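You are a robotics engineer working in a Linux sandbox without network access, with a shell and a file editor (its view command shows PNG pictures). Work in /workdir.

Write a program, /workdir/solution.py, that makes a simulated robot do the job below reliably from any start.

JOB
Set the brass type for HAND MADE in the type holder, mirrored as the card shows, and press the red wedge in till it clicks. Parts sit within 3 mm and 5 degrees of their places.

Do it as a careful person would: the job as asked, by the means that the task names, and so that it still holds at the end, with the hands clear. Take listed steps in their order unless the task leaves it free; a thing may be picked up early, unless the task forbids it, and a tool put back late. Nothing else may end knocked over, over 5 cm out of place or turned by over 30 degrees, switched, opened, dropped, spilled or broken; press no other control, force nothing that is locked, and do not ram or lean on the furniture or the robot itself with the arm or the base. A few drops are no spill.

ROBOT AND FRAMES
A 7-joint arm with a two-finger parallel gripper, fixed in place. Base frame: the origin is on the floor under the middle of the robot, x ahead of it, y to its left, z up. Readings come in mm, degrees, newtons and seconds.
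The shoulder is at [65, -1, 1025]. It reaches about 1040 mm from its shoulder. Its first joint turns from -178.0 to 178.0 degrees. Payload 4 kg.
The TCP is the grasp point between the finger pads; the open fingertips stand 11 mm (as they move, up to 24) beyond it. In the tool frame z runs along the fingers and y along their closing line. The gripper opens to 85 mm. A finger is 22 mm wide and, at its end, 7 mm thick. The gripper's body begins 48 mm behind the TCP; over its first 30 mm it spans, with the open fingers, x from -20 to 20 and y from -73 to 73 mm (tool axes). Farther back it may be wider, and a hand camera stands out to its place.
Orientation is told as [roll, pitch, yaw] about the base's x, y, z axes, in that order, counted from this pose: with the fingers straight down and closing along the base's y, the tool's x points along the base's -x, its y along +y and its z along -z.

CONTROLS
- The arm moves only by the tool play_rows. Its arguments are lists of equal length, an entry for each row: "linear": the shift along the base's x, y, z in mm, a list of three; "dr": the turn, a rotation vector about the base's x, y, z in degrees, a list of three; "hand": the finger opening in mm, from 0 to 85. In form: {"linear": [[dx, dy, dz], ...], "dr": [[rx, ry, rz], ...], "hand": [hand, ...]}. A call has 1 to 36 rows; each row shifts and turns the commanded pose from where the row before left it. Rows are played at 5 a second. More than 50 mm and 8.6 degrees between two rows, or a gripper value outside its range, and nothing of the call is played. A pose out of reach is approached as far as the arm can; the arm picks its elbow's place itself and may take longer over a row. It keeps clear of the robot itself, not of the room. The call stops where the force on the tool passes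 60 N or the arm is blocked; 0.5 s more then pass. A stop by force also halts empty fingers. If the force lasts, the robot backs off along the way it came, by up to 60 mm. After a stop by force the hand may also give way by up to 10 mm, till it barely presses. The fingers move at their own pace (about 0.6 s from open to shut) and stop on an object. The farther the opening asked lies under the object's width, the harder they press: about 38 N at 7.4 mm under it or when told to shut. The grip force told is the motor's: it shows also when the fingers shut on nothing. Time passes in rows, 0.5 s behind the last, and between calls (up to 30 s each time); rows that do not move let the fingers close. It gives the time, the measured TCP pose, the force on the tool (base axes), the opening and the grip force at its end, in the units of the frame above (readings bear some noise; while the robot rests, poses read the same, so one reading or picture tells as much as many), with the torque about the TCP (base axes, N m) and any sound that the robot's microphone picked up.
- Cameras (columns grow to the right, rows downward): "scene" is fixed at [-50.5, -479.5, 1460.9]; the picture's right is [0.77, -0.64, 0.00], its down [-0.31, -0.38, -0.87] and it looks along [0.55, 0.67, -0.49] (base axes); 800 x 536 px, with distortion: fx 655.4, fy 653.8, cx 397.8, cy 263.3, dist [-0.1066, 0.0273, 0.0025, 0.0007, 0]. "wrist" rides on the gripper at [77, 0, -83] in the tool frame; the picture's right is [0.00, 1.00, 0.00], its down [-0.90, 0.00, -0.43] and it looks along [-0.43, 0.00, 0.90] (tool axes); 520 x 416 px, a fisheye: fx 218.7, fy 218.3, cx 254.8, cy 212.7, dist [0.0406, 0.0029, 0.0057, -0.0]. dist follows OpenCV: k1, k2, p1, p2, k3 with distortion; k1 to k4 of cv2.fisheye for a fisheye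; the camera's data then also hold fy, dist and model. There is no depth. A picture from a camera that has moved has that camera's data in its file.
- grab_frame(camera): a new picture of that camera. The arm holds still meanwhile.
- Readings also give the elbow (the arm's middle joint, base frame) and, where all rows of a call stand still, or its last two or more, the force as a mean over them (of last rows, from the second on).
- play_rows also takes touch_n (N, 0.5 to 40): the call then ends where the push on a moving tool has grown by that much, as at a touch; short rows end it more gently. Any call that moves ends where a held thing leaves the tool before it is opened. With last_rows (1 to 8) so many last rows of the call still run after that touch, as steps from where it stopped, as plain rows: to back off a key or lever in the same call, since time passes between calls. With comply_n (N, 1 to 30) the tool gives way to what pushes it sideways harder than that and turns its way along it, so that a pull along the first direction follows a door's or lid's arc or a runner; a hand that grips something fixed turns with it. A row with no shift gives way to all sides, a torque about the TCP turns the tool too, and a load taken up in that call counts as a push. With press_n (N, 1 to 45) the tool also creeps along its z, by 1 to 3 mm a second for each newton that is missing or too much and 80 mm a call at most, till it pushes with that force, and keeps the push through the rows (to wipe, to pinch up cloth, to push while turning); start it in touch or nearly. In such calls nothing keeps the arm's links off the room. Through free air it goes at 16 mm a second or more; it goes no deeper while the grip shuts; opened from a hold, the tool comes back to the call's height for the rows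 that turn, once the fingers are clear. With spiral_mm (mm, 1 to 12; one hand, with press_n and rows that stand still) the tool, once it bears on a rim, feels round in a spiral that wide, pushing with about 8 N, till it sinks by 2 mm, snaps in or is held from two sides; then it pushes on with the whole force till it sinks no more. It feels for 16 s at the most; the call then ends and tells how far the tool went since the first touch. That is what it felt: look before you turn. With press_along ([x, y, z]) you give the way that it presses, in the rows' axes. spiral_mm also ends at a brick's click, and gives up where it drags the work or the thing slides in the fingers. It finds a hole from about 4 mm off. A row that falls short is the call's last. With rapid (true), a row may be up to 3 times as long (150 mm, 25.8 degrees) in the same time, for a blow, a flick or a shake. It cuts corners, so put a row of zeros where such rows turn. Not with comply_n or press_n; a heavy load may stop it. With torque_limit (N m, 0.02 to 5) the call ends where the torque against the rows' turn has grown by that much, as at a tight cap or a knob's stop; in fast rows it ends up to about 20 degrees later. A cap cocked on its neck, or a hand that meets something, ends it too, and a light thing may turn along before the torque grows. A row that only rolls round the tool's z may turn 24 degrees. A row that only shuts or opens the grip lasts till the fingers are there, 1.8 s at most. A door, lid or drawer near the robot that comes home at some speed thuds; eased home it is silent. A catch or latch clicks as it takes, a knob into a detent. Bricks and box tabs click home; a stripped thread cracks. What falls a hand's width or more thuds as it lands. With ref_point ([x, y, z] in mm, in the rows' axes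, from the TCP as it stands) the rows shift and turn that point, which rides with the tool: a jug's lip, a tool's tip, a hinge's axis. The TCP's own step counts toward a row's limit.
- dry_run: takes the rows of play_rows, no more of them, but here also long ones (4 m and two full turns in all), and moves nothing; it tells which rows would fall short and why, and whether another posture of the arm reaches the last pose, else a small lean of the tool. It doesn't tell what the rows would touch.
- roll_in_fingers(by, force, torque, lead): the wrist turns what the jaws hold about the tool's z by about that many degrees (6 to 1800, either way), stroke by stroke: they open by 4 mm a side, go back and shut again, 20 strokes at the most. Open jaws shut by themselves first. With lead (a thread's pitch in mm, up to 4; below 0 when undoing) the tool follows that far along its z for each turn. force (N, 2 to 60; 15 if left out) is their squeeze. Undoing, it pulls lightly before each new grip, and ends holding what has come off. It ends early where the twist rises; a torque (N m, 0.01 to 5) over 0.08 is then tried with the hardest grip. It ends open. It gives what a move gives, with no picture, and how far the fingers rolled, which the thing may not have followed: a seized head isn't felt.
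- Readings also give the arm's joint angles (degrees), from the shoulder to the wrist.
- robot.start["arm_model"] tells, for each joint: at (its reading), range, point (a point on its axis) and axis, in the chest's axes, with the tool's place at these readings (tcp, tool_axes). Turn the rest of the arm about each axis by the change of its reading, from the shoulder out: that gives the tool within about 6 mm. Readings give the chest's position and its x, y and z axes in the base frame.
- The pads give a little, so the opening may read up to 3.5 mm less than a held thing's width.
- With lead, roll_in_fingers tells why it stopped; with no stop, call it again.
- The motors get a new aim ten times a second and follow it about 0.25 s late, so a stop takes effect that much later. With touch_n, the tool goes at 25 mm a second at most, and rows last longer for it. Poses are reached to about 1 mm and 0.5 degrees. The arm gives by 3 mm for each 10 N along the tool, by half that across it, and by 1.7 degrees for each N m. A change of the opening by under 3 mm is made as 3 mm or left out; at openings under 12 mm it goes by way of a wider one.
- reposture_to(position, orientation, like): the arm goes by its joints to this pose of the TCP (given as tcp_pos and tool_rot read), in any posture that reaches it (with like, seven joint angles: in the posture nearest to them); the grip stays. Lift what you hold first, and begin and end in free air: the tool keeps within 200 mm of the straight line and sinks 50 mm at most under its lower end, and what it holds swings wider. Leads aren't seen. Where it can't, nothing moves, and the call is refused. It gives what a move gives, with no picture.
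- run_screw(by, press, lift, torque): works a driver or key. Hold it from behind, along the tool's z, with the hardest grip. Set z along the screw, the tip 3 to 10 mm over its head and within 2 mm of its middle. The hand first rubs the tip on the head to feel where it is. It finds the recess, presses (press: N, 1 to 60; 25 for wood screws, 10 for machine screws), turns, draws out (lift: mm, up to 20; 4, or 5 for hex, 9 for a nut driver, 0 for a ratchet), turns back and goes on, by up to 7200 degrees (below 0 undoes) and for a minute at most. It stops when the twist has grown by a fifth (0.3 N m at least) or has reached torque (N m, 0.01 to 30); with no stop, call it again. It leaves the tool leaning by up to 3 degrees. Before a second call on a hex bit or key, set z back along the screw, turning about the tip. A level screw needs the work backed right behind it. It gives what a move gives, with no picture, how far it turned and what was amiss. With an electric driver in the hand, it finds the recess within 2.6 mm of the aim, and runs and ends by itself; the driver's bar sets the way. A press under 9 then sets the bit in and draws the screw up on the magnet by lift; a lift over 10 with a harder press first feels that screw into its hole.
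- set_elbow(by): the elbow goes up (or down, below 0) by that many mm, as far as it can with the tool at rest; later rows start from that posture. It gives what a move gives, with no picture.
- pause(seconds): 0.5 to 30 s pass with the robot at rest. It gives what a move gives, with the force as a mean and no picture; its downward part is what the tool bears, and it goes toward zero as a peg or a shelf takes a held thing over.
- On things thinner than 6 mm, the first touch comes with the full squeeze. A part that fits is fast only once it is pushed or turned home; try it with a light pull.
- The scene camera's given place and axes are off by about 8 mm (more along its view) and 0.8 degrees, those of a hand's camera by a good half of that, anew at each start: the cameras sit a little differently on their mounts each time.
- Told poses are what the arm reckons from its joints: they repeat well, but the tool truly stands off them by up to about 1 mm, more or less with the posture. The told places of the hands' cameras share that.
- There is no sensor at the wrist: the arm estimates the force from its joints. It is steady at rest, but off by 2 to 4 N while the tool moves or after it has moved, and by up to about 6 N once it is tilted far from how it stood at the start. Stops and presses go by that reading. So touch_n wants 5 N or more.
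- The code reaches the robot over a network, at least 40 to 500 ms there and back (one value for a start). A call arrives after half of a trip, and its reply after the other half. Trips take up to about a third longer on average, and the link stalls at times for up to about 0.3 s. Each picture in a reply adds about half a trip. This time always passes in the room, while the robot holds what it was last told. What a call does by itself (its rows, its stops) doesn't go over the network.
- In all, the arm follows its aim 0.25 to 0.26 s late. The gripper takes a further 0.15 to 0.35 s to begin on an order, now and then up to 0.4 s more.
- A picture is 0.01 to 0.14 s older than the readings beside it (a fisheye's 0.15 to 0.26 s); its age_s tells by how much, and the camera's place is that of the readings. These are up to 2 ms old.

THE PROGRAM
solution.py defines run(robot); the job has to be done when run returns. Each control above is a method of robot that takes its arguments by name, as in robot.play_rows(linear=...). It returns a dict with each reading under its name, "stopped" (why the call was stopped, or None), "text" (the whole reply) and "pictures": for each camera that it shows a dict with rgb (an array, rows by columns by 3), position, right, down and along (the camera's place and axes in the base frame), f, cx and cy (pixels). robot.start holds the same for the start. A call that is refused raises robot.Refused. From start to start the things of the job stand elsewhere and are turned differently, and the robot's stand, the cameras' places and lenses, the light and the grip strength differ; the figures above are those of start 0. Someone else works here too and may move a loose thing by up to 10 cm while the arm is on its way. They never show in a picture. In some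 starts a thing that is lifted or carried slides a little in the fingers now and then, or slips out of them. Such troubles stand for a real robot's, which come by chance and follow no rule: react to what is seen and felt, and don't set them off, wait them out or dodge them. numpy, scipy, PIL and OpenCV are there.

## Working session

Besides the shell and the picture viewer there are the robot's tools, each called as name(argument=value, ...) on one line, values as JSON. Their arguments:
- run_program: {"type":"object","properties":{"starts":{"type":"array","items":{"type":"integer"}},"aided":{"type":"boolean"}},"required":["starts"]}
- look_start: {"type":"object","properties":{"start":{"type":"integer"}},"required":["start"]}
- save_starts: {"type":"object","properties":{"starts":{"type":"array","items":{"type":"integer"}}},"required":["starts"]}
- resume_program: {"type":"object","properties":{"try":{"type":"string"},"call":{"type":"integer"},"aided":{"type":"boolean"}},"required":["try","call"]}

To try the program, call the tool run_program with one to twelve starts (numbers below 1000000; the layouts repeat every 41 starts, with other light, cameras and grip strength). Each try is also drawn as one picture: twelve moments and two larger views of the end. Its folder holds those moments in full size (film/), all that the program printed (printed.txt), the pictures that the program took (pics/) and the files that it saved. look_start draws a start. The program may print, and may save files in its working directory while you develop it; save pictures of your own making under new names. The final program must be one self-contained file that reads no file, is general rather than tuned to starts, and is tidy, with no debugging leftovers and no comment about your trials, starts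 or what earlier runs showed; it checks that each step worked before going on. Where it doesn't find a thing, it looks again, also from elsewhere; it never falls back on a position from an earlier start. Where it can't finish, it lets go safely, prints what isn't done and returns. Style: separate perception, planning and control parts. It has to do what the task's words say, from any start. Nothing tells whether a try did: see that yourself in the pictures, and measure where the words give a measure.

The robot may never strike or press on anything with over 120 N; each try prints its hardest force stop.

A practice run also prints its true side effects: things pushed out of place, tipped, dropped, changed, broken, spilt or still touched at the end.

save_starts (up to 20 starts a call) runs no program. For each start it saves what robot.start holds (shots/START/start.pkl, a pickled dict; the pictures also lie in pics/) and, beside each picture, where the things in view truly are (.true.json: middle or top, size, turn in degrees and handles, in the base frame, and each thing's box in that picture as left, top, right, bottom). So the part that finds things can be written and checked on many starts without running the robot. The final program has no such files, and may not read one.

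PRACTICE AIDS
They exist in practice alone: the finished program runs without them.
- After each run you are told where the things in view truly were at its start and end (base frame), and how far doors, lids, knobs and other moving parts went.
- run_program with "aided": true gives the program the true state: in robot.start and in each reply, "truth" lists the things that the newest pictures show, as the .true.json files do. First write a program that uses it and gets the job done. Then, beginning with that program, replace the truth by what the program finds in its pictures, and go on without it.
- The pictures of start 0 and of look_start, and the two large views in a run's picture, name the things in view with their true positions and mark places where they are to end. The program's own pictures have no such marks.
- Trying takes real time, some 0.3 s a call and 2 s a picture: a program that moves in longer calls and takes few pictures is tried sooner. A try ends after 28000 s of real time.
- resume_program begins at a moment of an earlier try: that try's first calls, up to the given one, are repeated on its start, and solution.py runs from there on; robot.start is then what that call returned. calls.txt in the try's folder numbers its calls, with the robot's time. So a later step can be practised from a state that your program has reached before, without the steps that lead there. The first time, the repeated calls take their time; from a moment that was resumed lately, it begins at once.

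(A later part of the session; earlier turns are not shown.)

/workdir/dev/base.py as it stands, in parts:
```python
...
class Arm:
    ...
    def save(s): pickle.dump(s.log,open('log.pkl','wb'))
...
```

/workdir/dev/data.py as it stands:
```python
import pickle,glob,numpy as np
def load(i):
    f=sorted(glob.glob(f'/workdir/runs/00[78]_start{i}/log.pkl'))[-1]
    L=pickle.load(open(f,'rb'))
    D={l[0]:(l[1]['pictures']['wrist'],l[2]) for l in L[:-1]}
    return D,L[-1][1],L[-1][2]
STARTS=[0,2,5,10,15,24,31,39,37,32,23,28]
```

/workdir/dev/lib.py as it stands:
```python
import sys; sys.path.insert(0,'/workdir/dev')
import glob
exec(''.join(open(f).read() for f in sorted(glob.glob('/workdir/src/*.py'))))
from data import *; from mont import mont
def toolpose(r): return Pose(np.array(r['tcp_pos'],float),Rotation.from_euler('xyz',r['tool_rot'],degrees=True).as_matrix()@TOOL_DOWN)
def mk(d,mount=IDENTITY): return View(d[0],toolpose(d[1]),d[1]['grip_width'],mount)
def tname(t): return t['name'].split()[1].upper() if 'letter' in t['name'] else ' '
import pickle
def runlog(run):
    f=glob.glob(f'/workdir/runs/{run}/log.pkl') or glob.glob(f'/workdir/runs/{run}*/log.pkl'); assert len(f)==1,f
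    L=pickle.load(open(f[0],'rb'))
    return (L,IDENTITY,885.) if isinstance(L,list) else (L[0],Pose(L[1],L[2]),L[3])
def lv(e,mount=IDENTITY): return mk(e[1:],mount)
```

```bash
cd /workdir && sed -n 150,186p runs/035_start188/calls.txt | cut -c1-220 && ls runs/035_start188/pics | grep png | sed -n 40,70p | tr '\n' ' ' && cat dev/crop.py && cat src/e_plan.py
```

```text
150 266.7 s grab_frame
151 267.9 s play_rows
152 270.2 s play_rows
153 271.9 s play_rows
154 277.6 s play_rows
155 277.8 s grab_frame
156 279.2 s play_rows
157 282.1 s play_rows
158 283.8 s play_rows
159 284.7 s play_rows
160 286.8 s play_rows
161 288.6 s play_rows
162 288.7 s grab_frame
163 289.0 s dry_run
164 296.5 s play_rows
165 296.7 s grab_frame
166 297.9 s play_rows
167 300.0 s play_rows
168 301.7 s play_rows
169 305.5 s play_rows
170 305.8 s grab_frame
171 307.6 s play_rows
172 310.4 s play_rows
173 312.1 s play_rows
174 313.9 s play_rows
175 315.7 s play_rows
176 315.9 s grab_frame
177 317.3 s play_rows
178 319.6 s play_rows
179 323.1 s reposture_to
180 328.6 s play_rows
181 328.8 s grab_frame
182 331.1 s play_rows
183 331.3 s grab_frame
184 333.7 s play_rows
185 333.9 s grab_frame
186 336.2 s play_rows
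160_wrist.png 163_wrist.png 169_wrist.png 177_wrist.png 180_wrist.png 186_wrist.png 194_wrist.png 197_wrist.png 203_wrist.png 209_wrist.png 215_wrist.png 217_wrist.png 220_wrist.png 222_wrist.png 224_wrist.png 226_wrist.png 228_wrist.png 230_wrist.png 233_wrist.png 235_wrist.png 237_wrist.png 239_wrist.png 241_wrist.png 243_wrist.png 246_wrist.png 248_wrist.png 250_wrist.png 252_wrist.png 258_wrist.png 260_wrist.png 262_wrist.png # usage: crop.py run:pic:x,y,z ...   crops around a room point
from lib import *
ims=[]; cache={}
for a in sys.argv[1:]:
    run,pics,p=a.split(':'); p=np.array(p.split(','),float)
    if run not in cache: cache[run]=runlog(run)
    L,m,b=cache[run]
    for k in map(int,pics.split(',')):
        v=lv(L[k],m); uv=v.pixels(p); im=np.clip(v.rgb*max(110/v.level,1),0,255).astype(np.uint8)
        im=cv2.resize(cv2.getRectSubPix(im,(90,90),tuple(map(float,uv))),None,fx=3,fy=3,interpolation=cv2.INTER_CUBIC)
        cv2.putText(im,f'{run[-2:]}:{k}',(5,15),0,0.5,(0,255,255)); ims.append(im)
mont(ims,5,'/workdir/pics/m.png')


# ============================================================================
# Planning
# ============================================================================

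def turn_between(a, b):
    """The turn from one pose of the tool to another: a swing about the vertical and a tilt (rotation vector)."""
    swing = tool_yaw(b) - tool_yaw(a)
    return swing, Rotation.from_matrix(turn("z", -swing) @ b.R @ a.R.T).as_rotvec(degrees=True)


def between(a, b, share):
    swing, tilt = turn_between(a, b)
    tilted = Rotation.from_rotvec(share * tilt, degrees=True).as_matrix()
    return Pose(a.p + share * (b.p - a.p), turn("z", share * swing) @ tilted @ a.R)


def way_through(poses, step, turn_step):
    """Poses at most a step apart, on straight lines through the given ones (without the first)."""
    way = []
    for a, b in zip(poses, poses[1:]):
        swing, tilt = turn_between(a, b)
        count = int(np.ceil(max(np.linalg.norm(b.p - a.p) / step, np.linalg.norm([swing, *tilt]) / turn_step, 1)))
        way += [between(a, b, k / count) for k in range(1, count + 1)]
    return way


def rows_along(way, hand):
    pairs = list(zip(way, way[1:]))
    return {"linear": [(b.p - a.p).tolist() for a, b in pairs],
            "dr": [Rotation.from_matrix(b.R @ a.R.T).as_rotvec(degrees=True).tolist() for a, b in pairs],
            "hand": [float(hand)] * len(pairs)}


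def gap_between(a, b):
    """How unlike two poses are; a degree counts as about a millimetre."""
    return np.linalg.norm(a.p - b.p) + 40 * np.linalg.norm(a.R - b.R)


def nearest_on(way, pose):
    """The pose on a way that the tool has got to."""
    choices = []
    for a, b in zip(way, way[1:]):
        line = b.p - a.p
        share = np.clip((pose.p - a.p) @ line / (line @ line + 1e-9), 0, 1)
        turned = Rotation.from_matrix(b.R @ a.R.T).as_rotvec() * share
        choices.append(Pose(a.p + share * line, Rotation.from_rotvec(turned).as_matrix() @ a.R))
    best = min(choices, key=lambda choice: gap_between(choice, pose))
    return best if gap_between(best, pose) < 5 else pose


# ---------------------------------------------------------------- room for the hand

SURVEY_HEIGHT = SHOULDER[2] + 190   # of the camera while the bench's height isn't known
CRUISE = 92.0           # height of the TCP over the bench at which a held part clears the set type
GRIP_HEIGHT = 7.5       # of the fingertips over the foot of a part that goes into the slot
TIP_PITCH = 50.0        # a part is tipped up from this pitch to 90 degrees less


def raised(tool, bench):
    return Pose(at_height(tool.p, max(tool.p[2], bench + CRUISE)), tool.R)


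def in_reach(tool):
    return WRIST_NEAREST < stretch(tool) < WRIST_REACH and abs(wrist_turn(tool)) < 155


def across(holder):
    """The heading across the holder that points more toward the robot."""
    return azimuth(holder.p) + 180 + wrap(holder.yaw + 90 - azimuth(holder.p), 180)


def viewpoint(eye, yaw=None, pitch=0.0):
    """The tool with its camera at a point, leant outward as far as the arm's reach demands."""
    tool = tool_at(eye, azimuth(eye) + 180 if yaw is None else yaw, pitch)
    for lean in range(0, 35, 5):
        R = Rotation.from_rotvec(heading(azimuth(eye) - 90) * lean, degrees=True).as_matrix() @ tool.R
        leant = Pose(eye - R @ CAMERA_ON_TOOL, R)
        if in_reach(leant):
            break
    return leant


@lru_cache(None)
def hand_points(opening):
    """Points all over the two pads, and over the rest of the hand, in the tool's frame."""
    def block(xs, ys, zs, step):
        axes = [np.linspace(a, b, int(abs(b - a) / step) + 2) for a, b in (xs, ys, zs)]
        points = np.stack(np.meshgrid(*axes), -1).reshape(-1, 3)
        return np.vstack([points, points * [1, -1, 1]])

    inner, tip, half = opening / 2, fingertip(opening), FINGER_WIDTH / 2
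    pads = block((-half, half), (inner, inner + 7.5), (tip, tip - 19), 6)
    rest = [block((-14, 14), (inner, inner + 17), (tip - 19, tip - 38), 10),
            block((-20, 20), (inner, inner + 36), (tip - 38, -48), 14),
            block((-38, 38), (0, 45), (-72, -160), 22),
            block((58, 93), (0, 25), (-70, -105), 12),
            block((-35, -55), (0, 25), (-75, -115), 14)]
    return pads, np.vstack(rest)


def room(points, scene, without):
    """The distance of points from the holder and from all parts but one."""
    boxes = [(Pose(part.middle, part.pose.R), [WIDTH[part.kind], DEPTH, part.height])
             for part in scene.row + scene.loose if part is not without]
    below = scene.holder.shifted(-HOLDER_HEIGHT / 2 * UP)
    boxes.append((below, [HOLDER_LENGTH, HOLDER_WIDTH, HOLDER_HEIGHT]))
    boxes.append((below.shifted(below.R[:, 0] * HANDLE_END / 2), [HANDLE_END, 30.0, 30.0]))
    return np.min([np.linalg.norm(np.maximum(np.abs(pose.into(points)) - np.array(size) / 2, 0), axis=-1)
                   for pose, size in boxes], 0)


def clutter_room(tool, scene):
    """How far the hand's low parts are from the clutter, which leans or stands back from its near edge."""
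    points = tool.out(np.vstack(hand_points(AJAR)))
    height = points[:, 2] - scene.bench
    nearer = points - 0.4 * height[:, None] * heading(azimuth(tool.p))
    gap = scene.ground.from_clutter(nearer[height < CARD_HEIGHT + 8]).min(initial=100.0)
    return gap + (25.0 if scene.bold else -10.0)


def detour(start, goal, scene):
    """A pose to pass on the way, nearer to the robot, if the straight way would brush the card."""
    def least_room(via):
        return min(clutter_room(pose, scene) for pose in way_through([start, *via, goal], 25.0, 20.0))

    middle = between(start, goal, 0.5)
    choices = [[]] + [[middle.shifted(-pull * heading(azimuth(middle.p)))] for pull in (40, 80, 120)]
    enough = min(0.0, clutter_room(start, scene), clutter_room(goal, scene)) - 3.0
    return next((via for via in choices if least_room(via) > enough), max(choices, key=least_room))


def hand_room(tool, scene, without, opening=AJAR):
    """The hand's least distance from things; all of it but the pads is to keep 4 mm more."""
    if any(gap_between(tool, pose) < 6.0 for pose in scene.blocked):
        return 0.0
    pads, rest = (tool.out(points) for points in hand_points(opening))
    at_rim = pads[np.abs(scene.over_tray(pads) - 3) < 7]
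    over_floor = rest[:, 2] - scene.bench - TRAY_RIM * (scene.over_tray(rest) > -10)
    return min(room(pads, scene, without).min(), room(rest, scene, without).min() - 4, clutter_room(tool, scene),
               at_rim[:, 2].min(initial=np.inf) - scene.bench - TRAY_RIM + 2, over_floor.min() - 2)


def free_spots(scene, part):
    """Places to put a part down, on the tray or on wood that is surely the bench; the handiest first."""
    borne = [scene.tray.out(rectangle(TRAY_LENGTH, TRAY_WIDTH, 0)),
             scene.tray.out(rectangle(TRAY_LENGTH + 170, 110, 0)),
             scene.holder.out(rectangle(HOLDER_LENGTH, HOLDER_WIDTH, 0)),
             part.middle + circle(12, 0)]
    spots = scene.tray.out(grid(span(520, 13), span(260, 13)).reshape(-1, 3))
    spots = spots[Delaunay(np.vstack(borne)[:, :2]).find_simplex(spots[:, :2]) >= 0]
    inside = scene.over_tray(spots)
    on_wood = (inside < -28) & (scene.ground.from_clutter(spots) > 40)
    spots[:, 2] = np.where(on_wood, scene.bench, scene.bench + TRAY_FLOOR)
    spots = spots[(on_wood | (inside > 32)) & (room(spots + 10 * UP, scene, part) > 28)]

    def cost(spot):
        return apart(spot, part.middle) + 150 * (scene.over_tray(spot) < 0) + 4 * max(apart(spot, SHOULDER) - 630, 0)

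    return sorted((spot for spot in spots if 330 < apart(spot, SHOULDER) < 720), key=cost)


# ---------------------------------------------------------------- grasps and moves

@dataclass(frozen=True)
class Move:
    """A part, the tool's pose in the part's frame, and where the part is to rest (None: in the slot)."""
    part: Part
    grasp: Pose
    goal: Pose = None
    dragged: bool = False

    @property
    def pick(self):
        return self.part.pose @ self.grasp

    def drop(self, scene):
        return (self.goal or slot_place(scene, self.part.kind)) @ self.grasp

    def way(self, scene):
        drop = self.drop(scene)
        above = raised(self.pick, scene.bench)
        return [above, self.pick, above, raised(drop, scene.bench), drop]


def snug_place(scene, kind):
    """The pose of the next part in the slot, with no gap in the row."""
    before = sum(WIDTH[part.kind] for part in scene.row)
    return scene.holder @ Pose.level([SLOT_LENGTH / 2 - before - WIDTH[kind] / 2, 0, -SLOT_DEPTH], 0)


def slot_place(scene, kind):
    """Where the next part is lowered: a block a little way from the row, the wedge amid what is left."""
    x = (scene.row_end() - SLOT_LENGTH / 2) / 2 if kind == WEDGE else scene.row_end() - WIDTH[kind] / 2 - 3.0
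    return scene.holder @ Pose.level([x, 0, -SLOT_DEPTH], 0)


def pad_outline(tool, length=0.0):
    """The corners of the shut pads' end, and the points that far up their edges."""
    half, tip = FINGER_WIDTH / 2, fingertip(DEPTH)
    return tool.out([[x, 0, z] for x in (-half, half) for z in (tip, tip - length)])


def slot_moves(scene, part, spare=0.0):
    """Straight into the slot. The pads take the part across it and stay clear of the row."""
    height = GRIP_HEIGHT + (4.0 if scene.over_slot(part.middle) else 0.0)
    as_read = 180 if part.kind != WEDGE and part.pose.R[:, 1] @ heading(azimuth(part.middle)) < 0 else 0
    moves = []
    for half_turn in (0, 180) if part.kind in TWO_WAY else (0,):
        turned = replace(part, pose=part.pose @ Pose.level(np.zeros(3), half_turn))
        for yaw in (0, 180):
            for pitch in (0, -6, 6, -12, 12):
                tool = tool_at(np.zeros(3), yaw, pitch)
                pads = pad_outline(tool, BODY_HEIGHT - height)
                grasp = tool.shifted([WIDTH[part.kind] / 2 - 1.0 - pads[:, 0].max(), 0, height - pads[:, 2].min()])
                cost = 30 * abs(pitch) + abs(wrist_turn(turned.pose @ grasp) - 60) + (half_turn != as_read)
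                moves.append((cost, Move(turned, grasp)))
    for _, move in sorted(moves, key=lambda pair: pair[0]):
        if all(map(in_reach, move.way(scene))) and hand_room(move.pick, scene, part) > 0.8 + spare:
            yield move


def rising_sides(part):
    """The level directions of which one has to come to the top to bring a fallen part nearer to standing."""
    if part.pose.R[2, 2] > -0.5:
        return [bearing(part.pose.R[:, 2])]
    return [part.pose.yaw, part.pose.yaw + 180]


def lean_headings(scene, spot):
    """Where the hand may lean at a spot: along the bench and a little toward the robot, best away from the holder."""
    side = 1 if wrap(azimuth(spot) - azimuth(scene.holder.p)) > 0 else -1
    return [azimuth(spot) + side * angle for angle in (112, 135, -112, -135)]


def tip_moves(scene, part, spots, spare=0.0):
    """A quarter turn about the line between the pads, which stands a lying part up."""
    for side in rising_sides(part):
        if not 92 < abs(wrap(side - azimuth(part.middle))) < 150:
            continue
        foot = Pose.level(at_height(part.middle, part.floor), side)
        foot = foot.shifted(foot.R[:, 0] * foot.into(part.corners)[:, 0].min())
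        tool = tool_at(np.zeros(3), 0, TIP_PITCH)
        pads = pad_outline(tool)
        pick = foot @ tool.shifted([pads[:, 0].max() - pads[:, 0].min() + 2.2, 0, 1.5] - pads[pads[:, 2].argmin()])
        if not in_reach(raised(pick, scene.bench)) or hand_room(pick, scene, part) < 2.0 + spare:
            continue
        for spot in spots:
            for lean in lean_headings(scene, spot):
                R = turn("z", lean + 180) @ turn("y", -90) @ turn("z", -side) @ part.pose.R
                goal = replace(part, pose=Pose(spot, R)).moved_to(spot)
                move = Move(part, part.pose.inverse() @ pick, goal.pose)
                if all(map(in_reach, move.way(scene))) and hand_room(move.drop(scene), scene, part) > 2.0 + spare:
                    yield move


def top_grasps(scene, part):
    """Deep grasps from above, in the part's frame; the least tilted and least crowded first."""
    steepest = 0.75 if scene.bold else 0.4
    level = [k for k in range(2 if part.kind == WEDGE else 3) if abs(part.pose.R[2, k]) < steepest]
    floor = max(part.floor, scene.holder.p[2] - 0.7) if scene.over_holder(part.body) else part.floor
    found = []
    for k, side, pitch, roll in product(level, (90, -90), (0, -10, 10, -20, 20, -30, 30), (0, -9, 9, -18, 18)):
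        axis = part.pose.R[:, k]
        tool = Pose(np.zeros(3), turn("z", bearing(axis) + side) @ turn("x", roll) @ turn("y", pitch) @ TOOL_DOWN)
        pads = pad_outline(tool)
        lowest = pads[:, 2].min() - (AJAR / 2 + 7.5) * abs(tool.R[2, 1])
        tool = tool.shifted(at_height(part.body - pads.mean(0), floor + 2.0 - lowest))
        width = np.ptp(part.corners @ axis)
        upper_tip = pad_outline(tool)[:, 2].mean() + width / 2 * abs(tool.R[2, 1])
        if upper_tip > part.corners[:, 2].max() - 4.5:
            continue
        shut_pads = hand_points(round(width))[0]
        for aside in (0, -7, 7) if roll == 0 else (0,):
            grasp = tool.shifted(aside * np.cross(tool.R[:, 1], UP))
            if in_reach(raised(grasp, scene.bench)):
                gap = min(hand_room(grasp, scene, part), room(grasp.out(shut_pads), scene, part).min())
                lean = abs(pitch) + 4 * abs(roll) + 150 * abs(axis[2])
                cost = lean + 3 * abs(aside) + 5 * (k == 2) + 20 * max(3 - gap, 0)
                found.append((cost, gap, part.pose.inverse() @ grasp))
    return [grasp for _, gap, grasp in sorted(found, key=lambda entry: entry[0]) if gap > 0.5]


def shift_moves(scene, part):
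    """To a free spot, turned so that the part can go on from there."""
    grasps = top_grasps(scene, part)[:12]
    for spot in free_spots(scene, part) if grasps else []:
        if any(kind == part.kind and apart(spot, used) < 10 for kind, used in scene.used_spots):
            continue
        if part.upright:
            turns = [0, scene.holder.yaw - part.pose.yaw]
        else:
            turns = [lean - side for lean in lean_headings(scene, spot) for side in rising_sides(part)]
        for degrees in turns:
            there = replace(part, pose=Pose(spot, turn("z", degrees) @ part.pose.R)).moved_to(spot)
            after = replace(scene, loose=[there if other is part else other for other in scene.loose])
            if not next(slot_moves(after, there, 2.5) if part.upright else tip_moves(after, there, [spot], 2.5), None):
                continue
            for grasp in grasps:
                move = Move(part, grasp, there.pose)
                if all(map(in_reach, move.way(scene))) and hand_room(move.drop(scene), scene, part) > 4.0:
                    yield move
                    break


def drag_steps(scene, part):
    """Level steps that take a part farther from the things around it; the best first."""
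    along = -scene.holder.R[:, 0]
    if scene.over_slot(part.middle):
        return [18 * along] if scene.over_slot(part.middle + 30 * along) else []
    steps = [length * heading(angle) for angle, length in product(range(0, 360, 30), (20, 35))]
    if scene.over_holder(part.middle, 45):
        steps.append(along * (scene.holder.into(part.middle)[0] + HOLDER_LENGTH / 2 + 35))
    outline = np.vstack([part.corners, (part.corners + part.middle) / 2])
    found = []
    for step in steps:
        way = [outline + share * step for share in np.linspace(0, 1, 12)]
        rooms = np.array([room(points, scene, part).min() for points in way])
        clutter = np.array([scene.ground.from_clutter(points).min() for points in way])
        floors = {scene.spot_under(point)[2] for point in np.vstack(way[3:])}
        gain = np.minimum(rooms, 25) + np.minimum(clutter, 25)
        leeway = 15 if scene.bold else 5
        unhindered = rooms.min() > min(rooms[0], 3) - 1 and clutter.min() > min(clutter[0], 3) - leeway
        if unhindered and len(floors) == 1 and gain[-1] > gain[0] + 4:
            found.append((gain[-1], step))
    return [step for _, step in sorted(found, key=lambda entry: -entry[0])]


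def drag_moves(scene, part):
    """Under the shut fingertips out into the open, for a part that is too hemmed in to be gripped."""
    def least_room(tool, step):
        way = [tool.shifted(share * step) for share in np.linspace(0, 1, 5)]
        return min(hand_room(pose, scene, part, SHUT) if in_reach(raised(pose, scene.bench)) else 0.0 for pose in way)

    top = at_height(part.body, part.corners[:, 2].max() + fingertip(SHUT))
    for step, offset in product(drag_steps(scene, part), ([0, 0, 0], [3, 0, 0], [0, 4, 0], [0, -4, 0])):
        point = top + turn("z", bearing(step)) @ offset
        tool = max((tool_at(point, yaw) for yaw in range(0, 360, 15)), key=lambda tool: least_room(tool, step))
        if least_room(tool, step) > 0.5:
            yield Move(part, part.pose.inverse() @ tool, part.pose.shifted(step), dragged=True)


def moves_for(scene, kind):
    """Moves that clear the holder of other parts, then such as bring a part of a kind nearer to the slot.

    Each comes with the part that it takes; the most direct come first.
    """
    strays = [part for part in scene.loose if part.kind != kind and scene.over_holder(part.middle)]
    parts = sorted((part for part in scene.loose if part.kind == kind),
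                   key=lambda part: (not scene.over_holder(part.middle), apart(part.middle, SHOULDER)))
    for scene, part in product((scene, replace(scene, bold=True)), strays + parts):
        moves = chain(shift_moves(scene, part), drag_moves(scene, part))
        if part.kind == kind and part.upright:
            moves = chain(slot_moves(scene, part), moves)
        elif part.kind == kind and part.flat:
            moves = chain(tip_moves(scene, part, free_spots(scene, part)), moves)
        yield from ((part, move) for move in moves)


def holder_viewpoint(scene, tool):
    """The tool near a pose over the slot, shifted so that its camera sees the holder's end ahead of it."""
    ahead = np.sign(np.cross(tool.R[:, 1], UP) @ scene.holder.R[:, 0])
    x, _, height = scene.holder.into(tool.out(CAMERA_ON_TOOL))
    pitch = np.degrees(np.arcsin(tool.R[2, 0]))
    inside = np.clip(ahead * x + HOLDER_LENGTH / 2, 12, height * np.tan(np.radians(21 + pitch)) - 12)
    return tool.shifted(scene.holder.R[:, 0] * (ahead * (inside - HOLDER_LENGTH / 2) - x))
```

```bash
cd /workdir && cat src/a_parts.py src/a_robot.py src/f_arm.py src/d_scene.py
```

```text
"""Set brass type for HAND MADE in the type holder and lock it with the wedge.

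After the dimensions of the parts and the robot come perception (pictures to
poses), planning (poses to grasps), control (grasps to motions) and the job
that ties them together. Lengths are in mm, angles in degrees.

The wrist camera finds the tray, the holder and each part. The blocks go into
the slot one by one and are slid up to the row. The wedge is stood up, set
behind the row and pressed till it clicks. Each step is checked; after one that
failed, the hand lets go, everything is found anew and the work goes on.
"""
from contextlib import suppress
from dataclasses import dataclass, field, replace
from functools import lru_cache
from itertools import chain, islice, product

import cv2
import numpy as np
from scipy import ndimage
from scipy.optimize import least_squares
from scipy.spatial import Delaunay
from scipy.spatial.transform import Rotation

# ============================================================================
# The parts, the robot and their geometry
# ============================================================================

TEXT = "HAND MADE"                  # set from the handle's end of the slot on
BLANK, WEDGE = " ", "wedge"

# A block's frame: origin under its middle, x across the letter, y up the letter.
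WIDTH = {"H": 15.0, "A": 16.0, "N": 15.0, "D": 15.0, "M": 18.0, "E": 13.0,
         "T": 14.0, "L": 13.0, "K": 15.0, BLANK: 11.0, WEDGE: 16.0}
DEPTH = 17.0                        # of every block and of the wedge, across the slot
BODY_HEIGHT, FACE_HEIGHT = 20.0, 23.0
STROKE, LETTER_HEIGHT = 2.6, 13.4
TWO_WAY = ("H", "N", BLANK, WEDGE)  # these look the same after a half turn

_STEM, _LEFT_STEM = [(1, -1), (1, 1)], [(-1, -1), (-1, 1)]
_BOWL = [(-np.sin(a), np.cos(a)) for a in np.linspace(0, np.pi, 7)]
GLYPHS = {                          # middle lines of the strokes, mirrored as type is
    "H": [_STEM, _LEFT_STEM, [(-1, 0), (1, 0)]],
    "A": [[(-1, -1), (0, 1), (1, -1)], [(-0.45, -0.42), (0.45, -0.42)]],
    "N": [_STEM, _LEFT_STEM, [(-1, -1), (1, 1)]],
    "D": [_STEM, [(1, 1)] + _BOWL + [(1, -1)]],
    "M": [_STEM, _LEFT_STEM, [(-1, 1), (0, -0.48), (1, 1)]],
    "E": [_STEM, [(-1, 1), (1, 1)], [(-1, -1), (1, -1)], [(-0.6, 0), (1, 0)]],
    "T": [[(-1, 1), (1, 1)], [(0, -1), (0, 1)]],
    "L": [_STEM, [(-1, -1), (1, -1)]],
    "K": [_STEM, [(1, -0.15), (-1, 1)], [(0.25, 0.25), (-1, -1)]],
}

# The wedge, standing: a steel foot tapered at its bottom, a neck, a red knob.
TAPER_TOP, FOOT_TOP, NECK_TOP, KNOB_TOP = 5.0, 14.0, 17.0, 31.0
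NECK_RADIUS, KNOB_RADIUS = 4.6, 7.5

# The holder's frame: origin in the middle of its top, x toward the handle.
HOLDER_LENGTH, HOLDER_WIDTH, HOLDER_HEIGHT = 187.5, 50.5, 36.0
HANDLE_END = 204.0
SLOT_LENGTH, SLOT_DEPTH = 151.5, 10.0
TRAY_LENGTH, TRAY_WIDTH, TRAY_FLOOR, TRAY_RIM = 250.0, 200.0, 5.0, 9.0
CARD_HEIGHT = 121.0


def name_of(kind):
    return {BLANK: "blank", WEDGE: "wedge"}.get(kind, f"letter {kind}")


# ---------------------------------------------------------------- geometry

UP = np.array([0.0, 0.0, 1.0])
QUARTER_TURNS = Rotation.create_group("O").as_matrix().round()


def turn(axis, degrees):
    """Rotation matrix about "x", "y" or "z"."""
    c, s = np.cos(np.radians(degrees)), np.sin(np.radians(degrees))
    return np.array({"x": [[1, 0, 0], [0, c, -s], [0, s, c]],
                     "y": [[c, 0, s], [0, 1, 0], [-s, 0, c]],
                     "z": [[c, -s, 0], [s, c, 0], [0, 0, 1]]}[axis], float)


def heading(degrees):
    return turn("z", degrees)[:, 0]


def bearing(vector):
    return float(np.degrees(np.arctan2(vector[1], vector[0])))


def wrap(degrees, period=360.0):
    return (degrees + period / 2) % period - period / 2


def at_height(point, z):
    return np.array([point[0], point[1], z], float)


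def apart(a, b):
    """Level distance between two points."""
    return float(np.hypot(a[0] - b[0], a[1] - b[1]))


def grid(xs, ys, z=0.0):
    """Points (rows by y, columns by x) of a level grid."""
    x, y = np.meshgrid(xs, ys)
    return np.stack([x, y, np.full(x.shape, float(z))], -1)


def span(half, step):
    """Evenly spaced values from about -half to half, with 0 among them."""
    n = int(round(half / step))
    return np.arange(-n, n + 1) * float(step)


def rectangle(length, width, z):
    return np.array([[1, 1, 0], [-1, 1, 0], [-1, -1, 0], [1, -1, 0]]) * [length / 2, width / 2, 0] + z * UP


def circle(radius, z, corners=16):
    return np.array([radius * heading(360 * (k + 0.5) / corners) + z * UP for k in range(corners)])


@dataclass(frozen=True)
class Pose:
    """A frame: its origin and its axes (columns)."""
    p: np.ndarray
    R: np.ndarray

    @staticmethod
    def level(point, yaw):
        return Pose(np.asarray(point, float), turn("z", yaw))

    @property
    def yaw(self):
        return bearing(self.R[:, 0])

    def out(self, points):
        return np.asarray(points, float) @ self.R.T + self.p

    def into(self, points):
        return (np.asarray(points, float) - self.p) @ self.R

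    def __matmul__(self, other):
        return Pose(self.out(other.p), self.R @ other.R)

    def inverse(self):
        return Pose(-self.p @ self.R, self.R.T)

    def shifted(self, by):
        return Pose(self.p + by, self.R)


IDENTITY = Pose(np.zeros(3), np.eye(3))


# ---------------------------------------------------------------- the robot

OPEN, AJAR, SHUT = 85.0, 32.0, 0.0
FINGER_WIDTH = 22.0
TOOL_DOWN = np.diag([-1.0, 1.0, -1.0])
CAMERA_ON_TOOL = np.array([77.0, 0.0, -83.0])
WRIST_ON_TOOL = np.array([0.0, 0.0, -309.5])
SHOULDER = np.array([60.0, 0.0, 1025.0])
WRIST_NEAREST, WRIST_REACH = 310.0, 716.0


def fingertip(opening):
    """How far the fingertips stand beyond the TCP; they swing on links."""
    return float(np.sqrt(57.15 ** 2 - (opening / 2 - 5.3) ** 2) - 33.0)


def azimuth(point):
    return bearing(point - SHOULDER)


def in_work_area(point):
    return 250 < apart(point, SHOULDER) < 760


def stretch(tool):
    """The distance of the wrist from the shoulder."""
    return np.linalg.norm(tool.out(WRIST_ON_TOOL) - SHOULDER)


def tool_at(point, yaw, pitch=0.0):
    """The tool with its camera trailing the heading yaw; a pitch over 0 raises the camera."""
    return Pose(np.asarray(point, float), turn("z", yaw) @ turn("y", pitch) @ TOOL_DOWN)


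def wrist_turn(tool):
    """How far the tool's heading is from the shoulder's direction; the wrist's stop is at 180."""
    return wrap(bearing(tool.R[:, 1]) + 90 - azimuth(tool.p))


def tool_yaw(tool):
    """The tool's heading, counted so that no way between two of them passes the wrist's stop."""
    return azimuth(tool.p) - 180 + wrist_turn(tool)


# ============================================================================
# Control
# ============================================================================

class Trouble(Exception):
    """A step did not work out."""


class Arm:
    """Straight moves, guarded moves and pictures, on top of the robot's calls."""
    ROWS, ROW_TURN = 36, 8.0

    def __init__(self, robot):
        self.robot = robot
        self.mount = IDENTITY
        self.clicks = 0
        self.note(robot.start)
        self.aim, self.hand = self.pose, OPEN

    def note(self, reply):
        rotation = Rotation.from_euler("xyz", reply["tool_rot"], degrees=True).as_matrix()
        self.pose = Pose(np.array(reply["tcp_pos"], float), rotation @ TOOL_DOWN)
        self.opening, self.joints = float(reply["grip_width"]), reply["joint angles"]
        self.force = np.array(reply.get("mean force", reply["ft_force"]), float)
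        heard = reply.get("text", "").partition("heard")[2]
        self.clicks += "snap" in heard or "click" in heard

    @property
    def holding(self):
        return self.hand == SHUT and self.opening > 6.0

    def play(self, poses, **options):
        """One row for each pose. Returns why the robot stopped, or None."""
        for first in range(0, len(poses), self.ROWS):
            way = [self.aim] + poses[first:first + self.ROWS]
            try:
                reply = self.robot.play_rows(**rows_along(way, self.hand), **options)
            except self.robot.Refused as refusal:
                raise Trouble(f"a move was refused: {refusal}") from None
            self.note(reply)
            self.aim = way[-1]
            if "out of reach" in reply["text"]:
                self.aim = self.pose
                raise Trouble("a pose was out of reach")
            if reply["stopped"]:
                self.aim = nearest_on(way, self.pose) if "touch_n" in options else self.pose
                return reply["stopped"]
        return None

    def go(self, *targets, hand=None):
        """Through free air."""
        self.hand = self.hand if hand is None else hand
        step = 26.0 if self.holding else 40.0
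        stopped = self.play(way_through([self.aim, *targets], step, self.ROW_TURN) + [targets[-1]])
        if stopped:
            raise Trouble(f"the arm {stopped}")
        self.aim = self.aim.shifted((self.pose.p - self.aim.p) / 2)

    def feel(self, target, force=9.0, step=4.0):
        """Toward a target, stopping at a touch. Returns how far above it the tool ends."""
        self.play(way_through([self.aim, target], step, 2.0), touch_n=force)
        return self.pose.p[2] - target.p[2]

    def push(self, by):
        """A short, slow move against something; the arm's own give makes the force."""
        target = self.aim.shifted(by)
        return self.play(way_through([self.aim, target], 2.0, 2.0) + [target] * 2)

    def grip(self, opening):
        """Stops leaning on anything, then opens or shuts the fingers."""
        if np.linalg.norm(self.pose.p - self.aim.p) > 1.5:
            self.play([Pose(self.pose.p, self.aim.R)])
        self.hand = opening
        self.play([self.aim] * 3)

    def untwist(self):
        """Brings the arm into its plain posture, with the elbow up, where the tool stands."""
        if abs(self.joints[2]) <= 20.0:
            return
        plain = [azimuth(self.pose.p), 20.0, 0.0, 75.0, 0.0, 85.0, wrist_turn(self.pose)]
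        orientation = Rotation.from_matrix(self.pose.R @ TOOL_DOWN).as_euler("xyz", degrees=True).tolist()
        with suppress(self.robot.Refused):
            self.note(self.robot.reposture_to(position=self.pose.p.tolist(), orientation=orientation, like=plain))
            self.aim = self.pose

    def can_follow(self, poses):
        way = way_through([self.aim, *poses], 200.0, 40.0)[:self.ROWS]
        try:
            return "fall short" not in self.robot.dry_run(**rows_along([self.aim] + way, self.hand))["text"]
        except self.robot.Refused:
            return False

    def look(self):
        picture = self.robot.grab_frame(camera="wrist")["pictures"]["wrist"]
        return View(picture, self.pose, self.opening, self.mount)


# ---------------------------------------------------------------- what is known of the scene

@dataclass
class Scene:
    """Where things are: the row of set blocks and the loose parts, wherever they rest."""
    bench: float
    ground: Ground
    tray: Pose
    holder: Pose
    row: list
    loose: list
    blocked: list                                   # poses of the hand that came to nothing
    used_spots: list = field(default_factory=list)  # (kind, spot) where parts were shifted to
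    bold: bool = False                              # plans may come near the clutter and grip sloping faces

    def over_tray(self, points):
        """How far points lie inside the tray's outline."""
        return -(np.abs(self.tray.into(points))[..., :2] - [TRAY_LENGTH / 2, TRAY_WIDTH / 2]).max(-1)

    def over_holder(self, point, margin=0.0):
        return bool((np.abs(self.holder.into(point))[:2] < np.array([HOLDER_LENGTH, HOLDER_WIDTH]) / 2 + margin).all())

    def over_slot(self, point):
        return bool((np.abs(self.holder.into(point))[:2] < [SLOT_LENGTH / 2, 4.0]).all())

    def spot_under(self, point):
        """The point of the bench, tray or holder under a point."""
        if self.over_holder(point):
            return at_height(point, self.holder.p[2] - SLOT_DEPTH * self.over_slot(point))
        return at_height(point, self.bench + TRAY_FLOOR * (self.over_tray(point) > 0))

    def settled(self, part):
        """A part whose height was measured, put on the floor under it if that is about that high."""
        floors = {self.spot_under(point)[2] for point in [part.middle, *(part.middle + circle(9, 0, 8))]}
        drop = min((floor - part.floor for floor in floors), key=abs)
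        return replace(part, pose=part.pose.shifted(drop * UP)) if drop > -5.0 else part

    def knows(self, point):
        return any(apart(point, part.middle) < 14 for part in self.row + self.loose)

    def row_end(self):
        """Where the set type ends, along the holder."""
        if not self.row:
            return SLOT_LENGTH / 2
        return self.holder.into(self.row[-1].pose.p)[0] - WIDTH[self.row[-1].kind] / 2

    def wanting(self):
        """The kinds of blocks that the text needs and that aren't known, in its order."""
        kinds = list(TEXT)
        for part in self.row + self.loose:
            if part.kind in kinds:
                kinds.remove(part.kind)
        return kinds

    def forget(self, part):
        self.loose = [other for other in self.loose if other is not part]

    def move_holder(self, holder):
        shift = holder @ self.holder.inverse()
        self.holder, self.row = holder, [replace(part, pose=shift @ part.pose) for part in self.row]

    def spots_on_holder(self, views, colour, height):
        """Where a colour shows about that high over the holder."""
        return [spot for view in views for spot in colour_spots(view, self.holder.p[2] + height, colour, 40.0)
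                if self.over_holder(spot, 5)]

    def at_tray_or_holder(self, point):
        return self.over_tray(point) > -12 or self.over_holder(point, 12)

    def may_be_part(self, point):
        """Whether a spot of colour lies on the tray, the holder or the wood near them."""
        if self.at_tray_or_holder(point):
            return True
        near = min(apart(point, on) for on in np.linspace(self.tray.p, self.holder.p, 20)) < 260
        ring = point + circle(30, 0)
        on_wood = self.ground.woody(ring).mean() > 0.2 and self.ground.from_clutter(ring).max() > 0
        return near and on_wood and in_work_area(point)


def read_loose_part(views, scene, point, kind):
    """The part that rests near a point in any way; kind is what it is taken for unless its letter shows."""
    def fitted(part, freedom):
        part = refine(views, part, freedom)
        return part if kind == WEDGE else refine(views, right_way_round(views, part, kind), freedom)

    spot = scene.spot_under(point)
    part = read_wedge(views, spot) if kind == WEDGE else read_stray_block(views, spot, kind)
    part = refine(views, scene.settled(fitted(part, RISE)))
    if part.score > 0.85:
        return part
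    askew = fitted(part if kind == WEDGE else read_askew_block(views, part.middle, kind), TUMBLE)
    return askew if askew.score > part.score + 0.07 and not askew.flat else part
```

```bash
cd /workdir && cat dev/lib.py | head -60; ls runs/035_start188/pics | grep png | sed -n 25,50p | tr '\n' ' '; python3 - <<'E'
from PIL import Image
import glob
ims=[Image.open(f'runs/035_start188/pics/{k}_wrist.png') for k in ('163','169','177','180','186','194')]
W,H=ims[0].size
m=Image.new('RGB',(W*3,H*2))
for i,im in enumerate(ims): m.paste(im,((i%3)*W,(i//3)*H))
m.save('pics/m.png')
E
```

```text
import sys; sys.path.insert(0,'/workdir/dev')
import glob
exec(''.join(open(f).read() for f in sorted(glob.glob('/workdir/src/*.py'))))
from data import *; from mont import mont
def toolpose(r): return Pose(np.array(r['tcp_pos'],float),Rotation.from_euler('xyz',r['tool_rot'],degrees=True).as_matrix()@TOOL_DOWN)
def mk(d,mount=IDENTITY): return View(d[0],toolpose(d[1]),d[1]['grip_width'],mount)
def tname(t): return t['name'].split()[1].upper() if 'letter' in t['name'] else ' '
import pickle
def runlog(run):
    f=glob.glob(f'/workdir/runs/{run}/log.pkl') or glob.glob(f'/workdir/runs/{run}*/log.pkl'); assert len(f)==1,f
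    L=pickle.load(open(f[0],'rb'))
    return (L,IDENTITY,885.) if isinstance(L,list) else (L[0],Pose(L[1],L[2]),L[3])
def lv(e,mount=IDENTITY): return mk(e[1:],mount)
076_wrist.png 080_wrist.png 086_wrist.png 093_wrist.png 096_wrist.png 102_wrist.png 110_wrist.png 113_wrist.png 119_wrist.png 127_wrist.png 130_wrist.png 136_wrist.png 144_wrist.png 148_wrist.png 153_wrist.png 160_wrist.png 163_wrist.png 169_wrist.png 177_wrist.png 180_wrist.png 186_wrist.png 194_wrist.png 197_wrist.png 203_wrist.png 209_wrist.png 215_wrist.png 
```

View /workdir/pics/m.png

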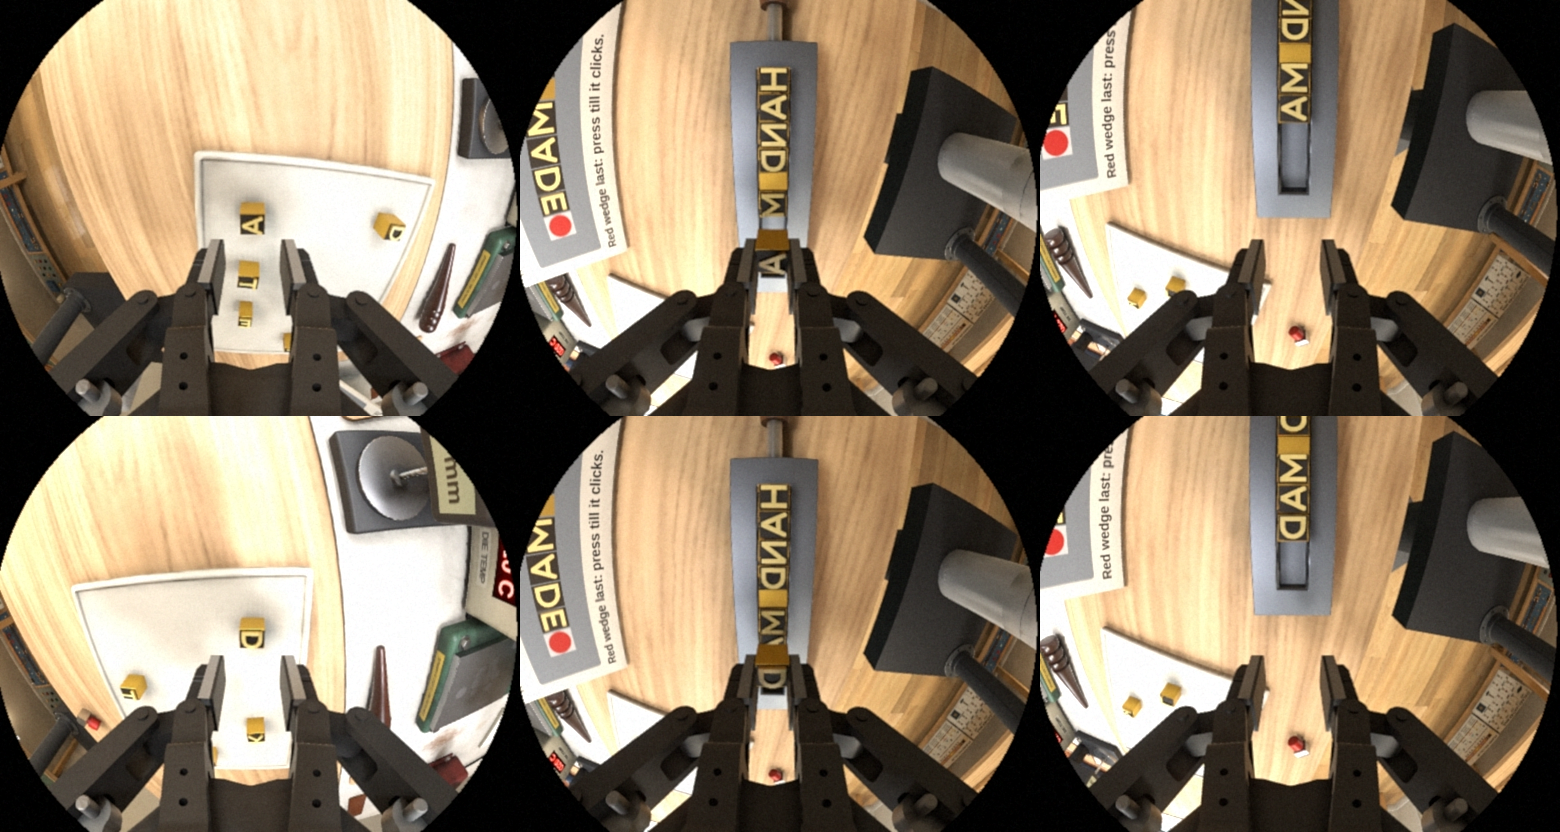

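```bash
cd /workdir && python3 - <<'E'
from PIL import Image
import glob
ims=[Image.open(f'runs/035_start188/pics/{k}_wrist.png') for k in ('197','203','209')]
W,H=ims[0].size
m=Image.new('RGB',(W*3,H*2))
for i,im in enumerate(ims):
    m.paste(im,((i%3)*W,0))
    m.paste(im.crop((190,100 if i!=1 else 190,320,204 if i!=1 else 294)).resize((W,H),Image.BICUBIC) if i!=0 else im.crop((190,160,320,264)).resize((W,H),Image.BICUBIC),((i%3)*W,H))
m.save('pics/m.png')
E
for k in 197 203 209; do cat runs/035_start188/pics/${k}_wrist.json | tr -d ' \n' | cut -c1-400; echo; done
```

```text
{"position":[357.8,353.5,1045.6],"right":[0.2254,0.9743,-0.0036],"down":[0.8791,-0.2017,0.4319],"along":[0.4201,-0.1006,-0.902],"f":218.7,"cx":254.8,"cy":212.7,"fy":218.3,"dist":[0.0406,0.0029,0.0057,-0.0],"model":"fisheye","age_s":0.225}

{"position":[369.6,139.7,1060.9],"right":[0.9874,0.1585,-0.0016],"down":[0.1438,-0.8914,0.4298],"along":[0.0668,-0.4246,-0.9029],"f":218.7,"cx":254.8,"cy":212.7,"fy":218.3,"dist":[0.0406,0.0029,0.0057,-0.0],"model":"fisheye","age_s":0.222}

{"position":[374.2,110.8,1060.8],"right":[0.987,0.1606,-0.0038],"down":[0.1466,-0.8901,0.4314],"along":[0.0658,-0.4263,-0.9022],"f":218.7,"cx":254.8,"cy":212.7,"fy":218.3,"dist":[0.0406,0.0029,0.0057,-0.0],"model":"fisheye","age_s":0.21}
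```

View /workdir/pics/m.png

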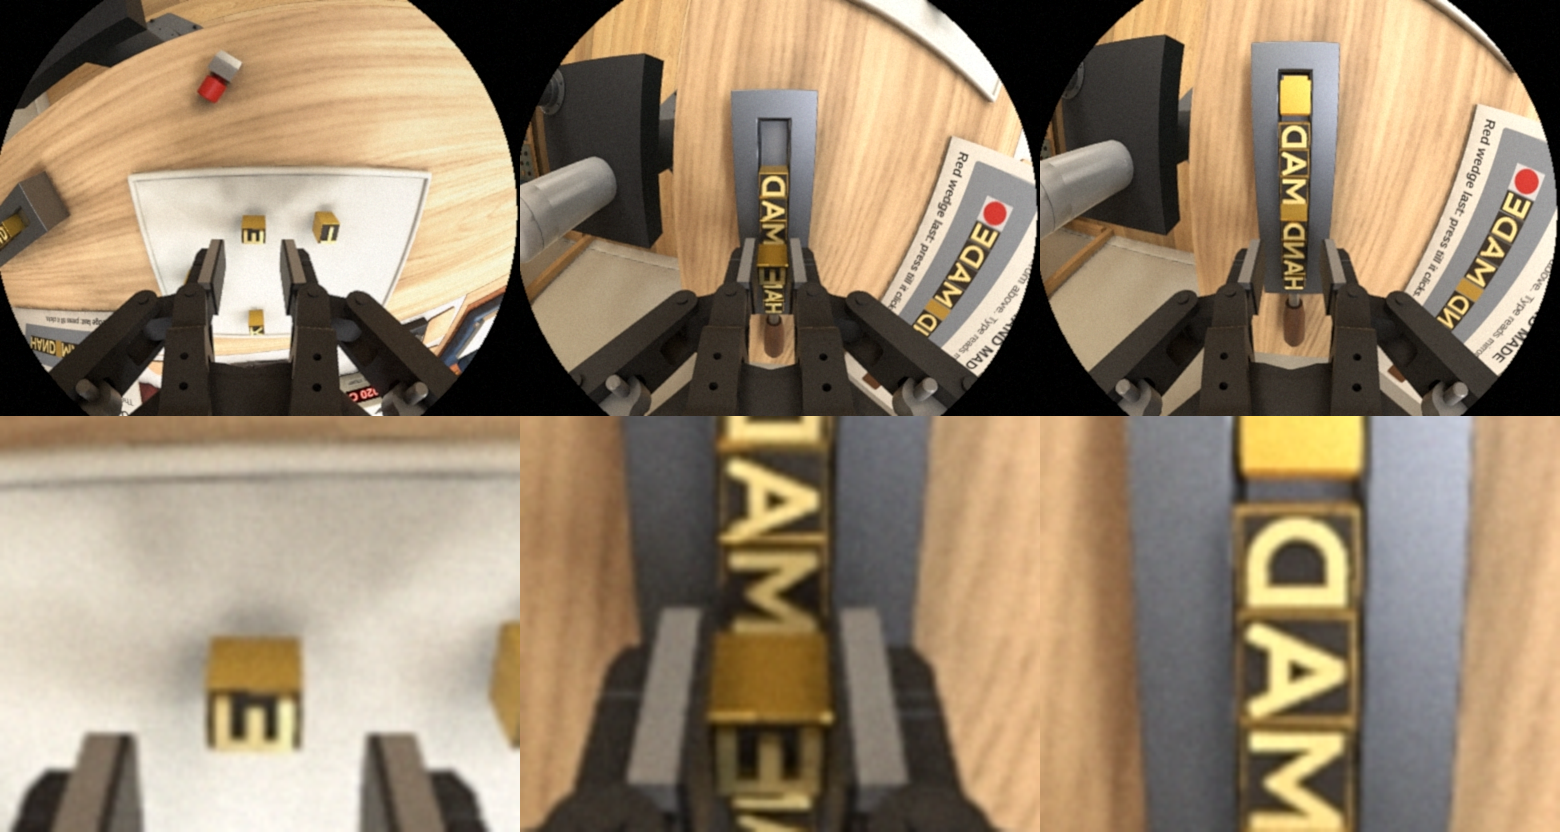

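```bash
cd /workdir && cp solution.py solution_v12.py && cat > solution.py <<'E'
def run(robot):
    s = robot.start
    print(s["text"][:1500])
    r = robot.grab_frame(camera="wrist")
    for t in r["truth"]:
        if "letter e" in t["name"] or "letter d" in t["name"] or "holder" in t["name"]:
            print(t)
E
```

```text
(no output)
```

resume_program(try="035_start188", call=172, aided=true)

```text
start 188: the program ran to its end; ended at 311 s after 1 calls; force stops 0; side effects: type is still touched; picture: runs/036_start188/film.png
truly, at the start (base frame, mm): type holder middle [391.0, 5.0, 903.0], turned -81.0 degrees; letter h type block middle [493.0, 323.0, 902.0], turned -99.0 degrees; letter a type block middle [460.0, 440.0, 902.0], turned 82.0 degrees; letter n type block middle [559.0, 364.0, 902.0], turned -106.0 degrees; letter d type block middle [427.0, 281.0, 902.0], turned -100.0 degrees; blank type block middle [515.0, 428.0, 900.0], turned -97.0 degrees; letter m type block middle [537.0, 258.0, 902.0], turned -105.0 degrees; letter a type block middle [504.0, 375.0, 902.0], turned -98.0 degrees; letter d type block middle [570.0, 417.0, 902.0], turned 75.0 degrees; letter e type block middle [438.0, 334.0, 902.0], turned -14.0 degrees; locking wedge middle [331.0, 336.0, 893.0], turned -48.0 degrees; setting card middle [581.0, -20.0, 945.0], turned -89.0 degrees; letter l type block middle [482.0, 270.0, 902.0], turned 80.0 degrees; letter k type block middle [548.0, 311.0, 902.0], turned -98.0 degrees; type tray middle [498.0, 349.0, 889.0], turned -102.0 degrees; letter t type block middle [449.0, 387.0, 902.0], turned -105.0 degrees
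truly, at the end (base frame, mm): type holder middle [391.0, 5.0, 903.0], turned -81.0 degrees; letter h type block middle [393.0, -9.0, 923.0], turned -81.0 degrees; letter a type block middle [379.0, 80.0, 923.0], turned -81.0 degrees; letter n type block middle [388.0, 21.0, 923.0], turned -81.0 degrees; letter d type block middle [386.0, 36.0, 923.0], turned -81.0 degrees; blank type block middle [383.0, 49.0, 921.0], turned -81.0 degrees; letter m type block middle [381.0, 63.0, 923.0], turned -81.0 degrees; letter a type block middle [390.0, 6.0, 923.0], turned -81.0 degrees; letter d type block middle [376.0, 96.0, 923.0], turned -81.0 degrees; letter e type block middle [374.0, 114.0, 928.0], turned -81.0 degrees; locking wedge middle [331.0, 336.0, 893.0], turned -48.0 degrees; letter l type block middle [482.0, 270.0, 902.0], turned 80.0 degrees; setting card middle [581.0, -20.0, 945.0], turned -89.0 degrees; letter k type block middle [548.0, 311.0, 902.0], turned -98.0 degrees; type tray middle [498.0, 349.0, 889.0], turned -102.0 degrees; letter t type block middle [449.0, 387.0, 902.0], turned -105.0 degrees
truly, parts that move: gauge lift key slides from 0 (shut) to 16 (open) mm: -0 at the start, -0 to -0 on the way, -0 at the end; burnisher switch turns from 0 (shut) to 50 (open) degrees: -0 at the start, -0 to -0 on the way, -0 at the end; burnishing wheel turns from 0 (shut) to 360 (open) degrees: 0 at the start, 0 to 0 on the way, 0 at the end; hot stamping press lever turns from 0 (shut) to 90 (open) degrees: -0 at the start, -0 to -0 on the way, -0 at the end; hot stamping press ram slides from 0 (shut) to 65 (open) mm: -0 at the start, -0 to -0 on the way, -0 at the end; gauge foot slides from 0 (shut) to 16 (open) mm: -0 at the start, -0 to -0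 on the way, -0 at the end
clock: 310.4
tcp_pos: [373.2, 119.6, 947.2]
tool_rot: [-0.1, 0.1, -80.9]
ft_force: [0.9, 0.4, 0.1]
moment: [-0.06, 0.05, 0.27]
grip_width: 16.8
grip_force: 37.3
joint angles: [57.5, 12.6, 44.4, 115.6, -10.8, 55.9, 91.3]
elbow: [118.3, 76.9, 1434.1]
joints allow a turn about the tool's z of: [330.0, -90.0]
chest position: [-0.1, 0.1, 1024.8]
chest axes: [[1.0, 0.0, 0.0], [0.0, 1.0, 0.0], [0.0, 0.0, 1.0]]
{'name': 'type holder', 'centre': [391.0, 5.0, 903.0], 'size': [298.0, 52.0, 36.0], 'yaw': -81.0, 'tilt': 0, 'foot_top_z': [885.0, 921.0]}
{'name': 'letter d type block', 'centre': [386.0, 36.0, 923.0], 'size': [15.0, 17.0, 23.0], 'yaw': -81.0, 'tilt': 0, 'foot_top_z': [911.0, 934.0]}
{'name': 'letter d type block', 'centre': [376.0, 96.0, 923.0], 'size': [15.0, 17.0, 23.0], 'yaw': -81.0, 'tilt': 0, 'foot_top_z': [911.0, 934.0]}
{'name': 'letter e type block', 'centre': [373.0, 114.0, 928.0], 'size': [13.0, 17.0, 23.0], 'yaw': -81.0, 'tilt': 0, 'foot_top_z': [916.0, 939.0]}
```

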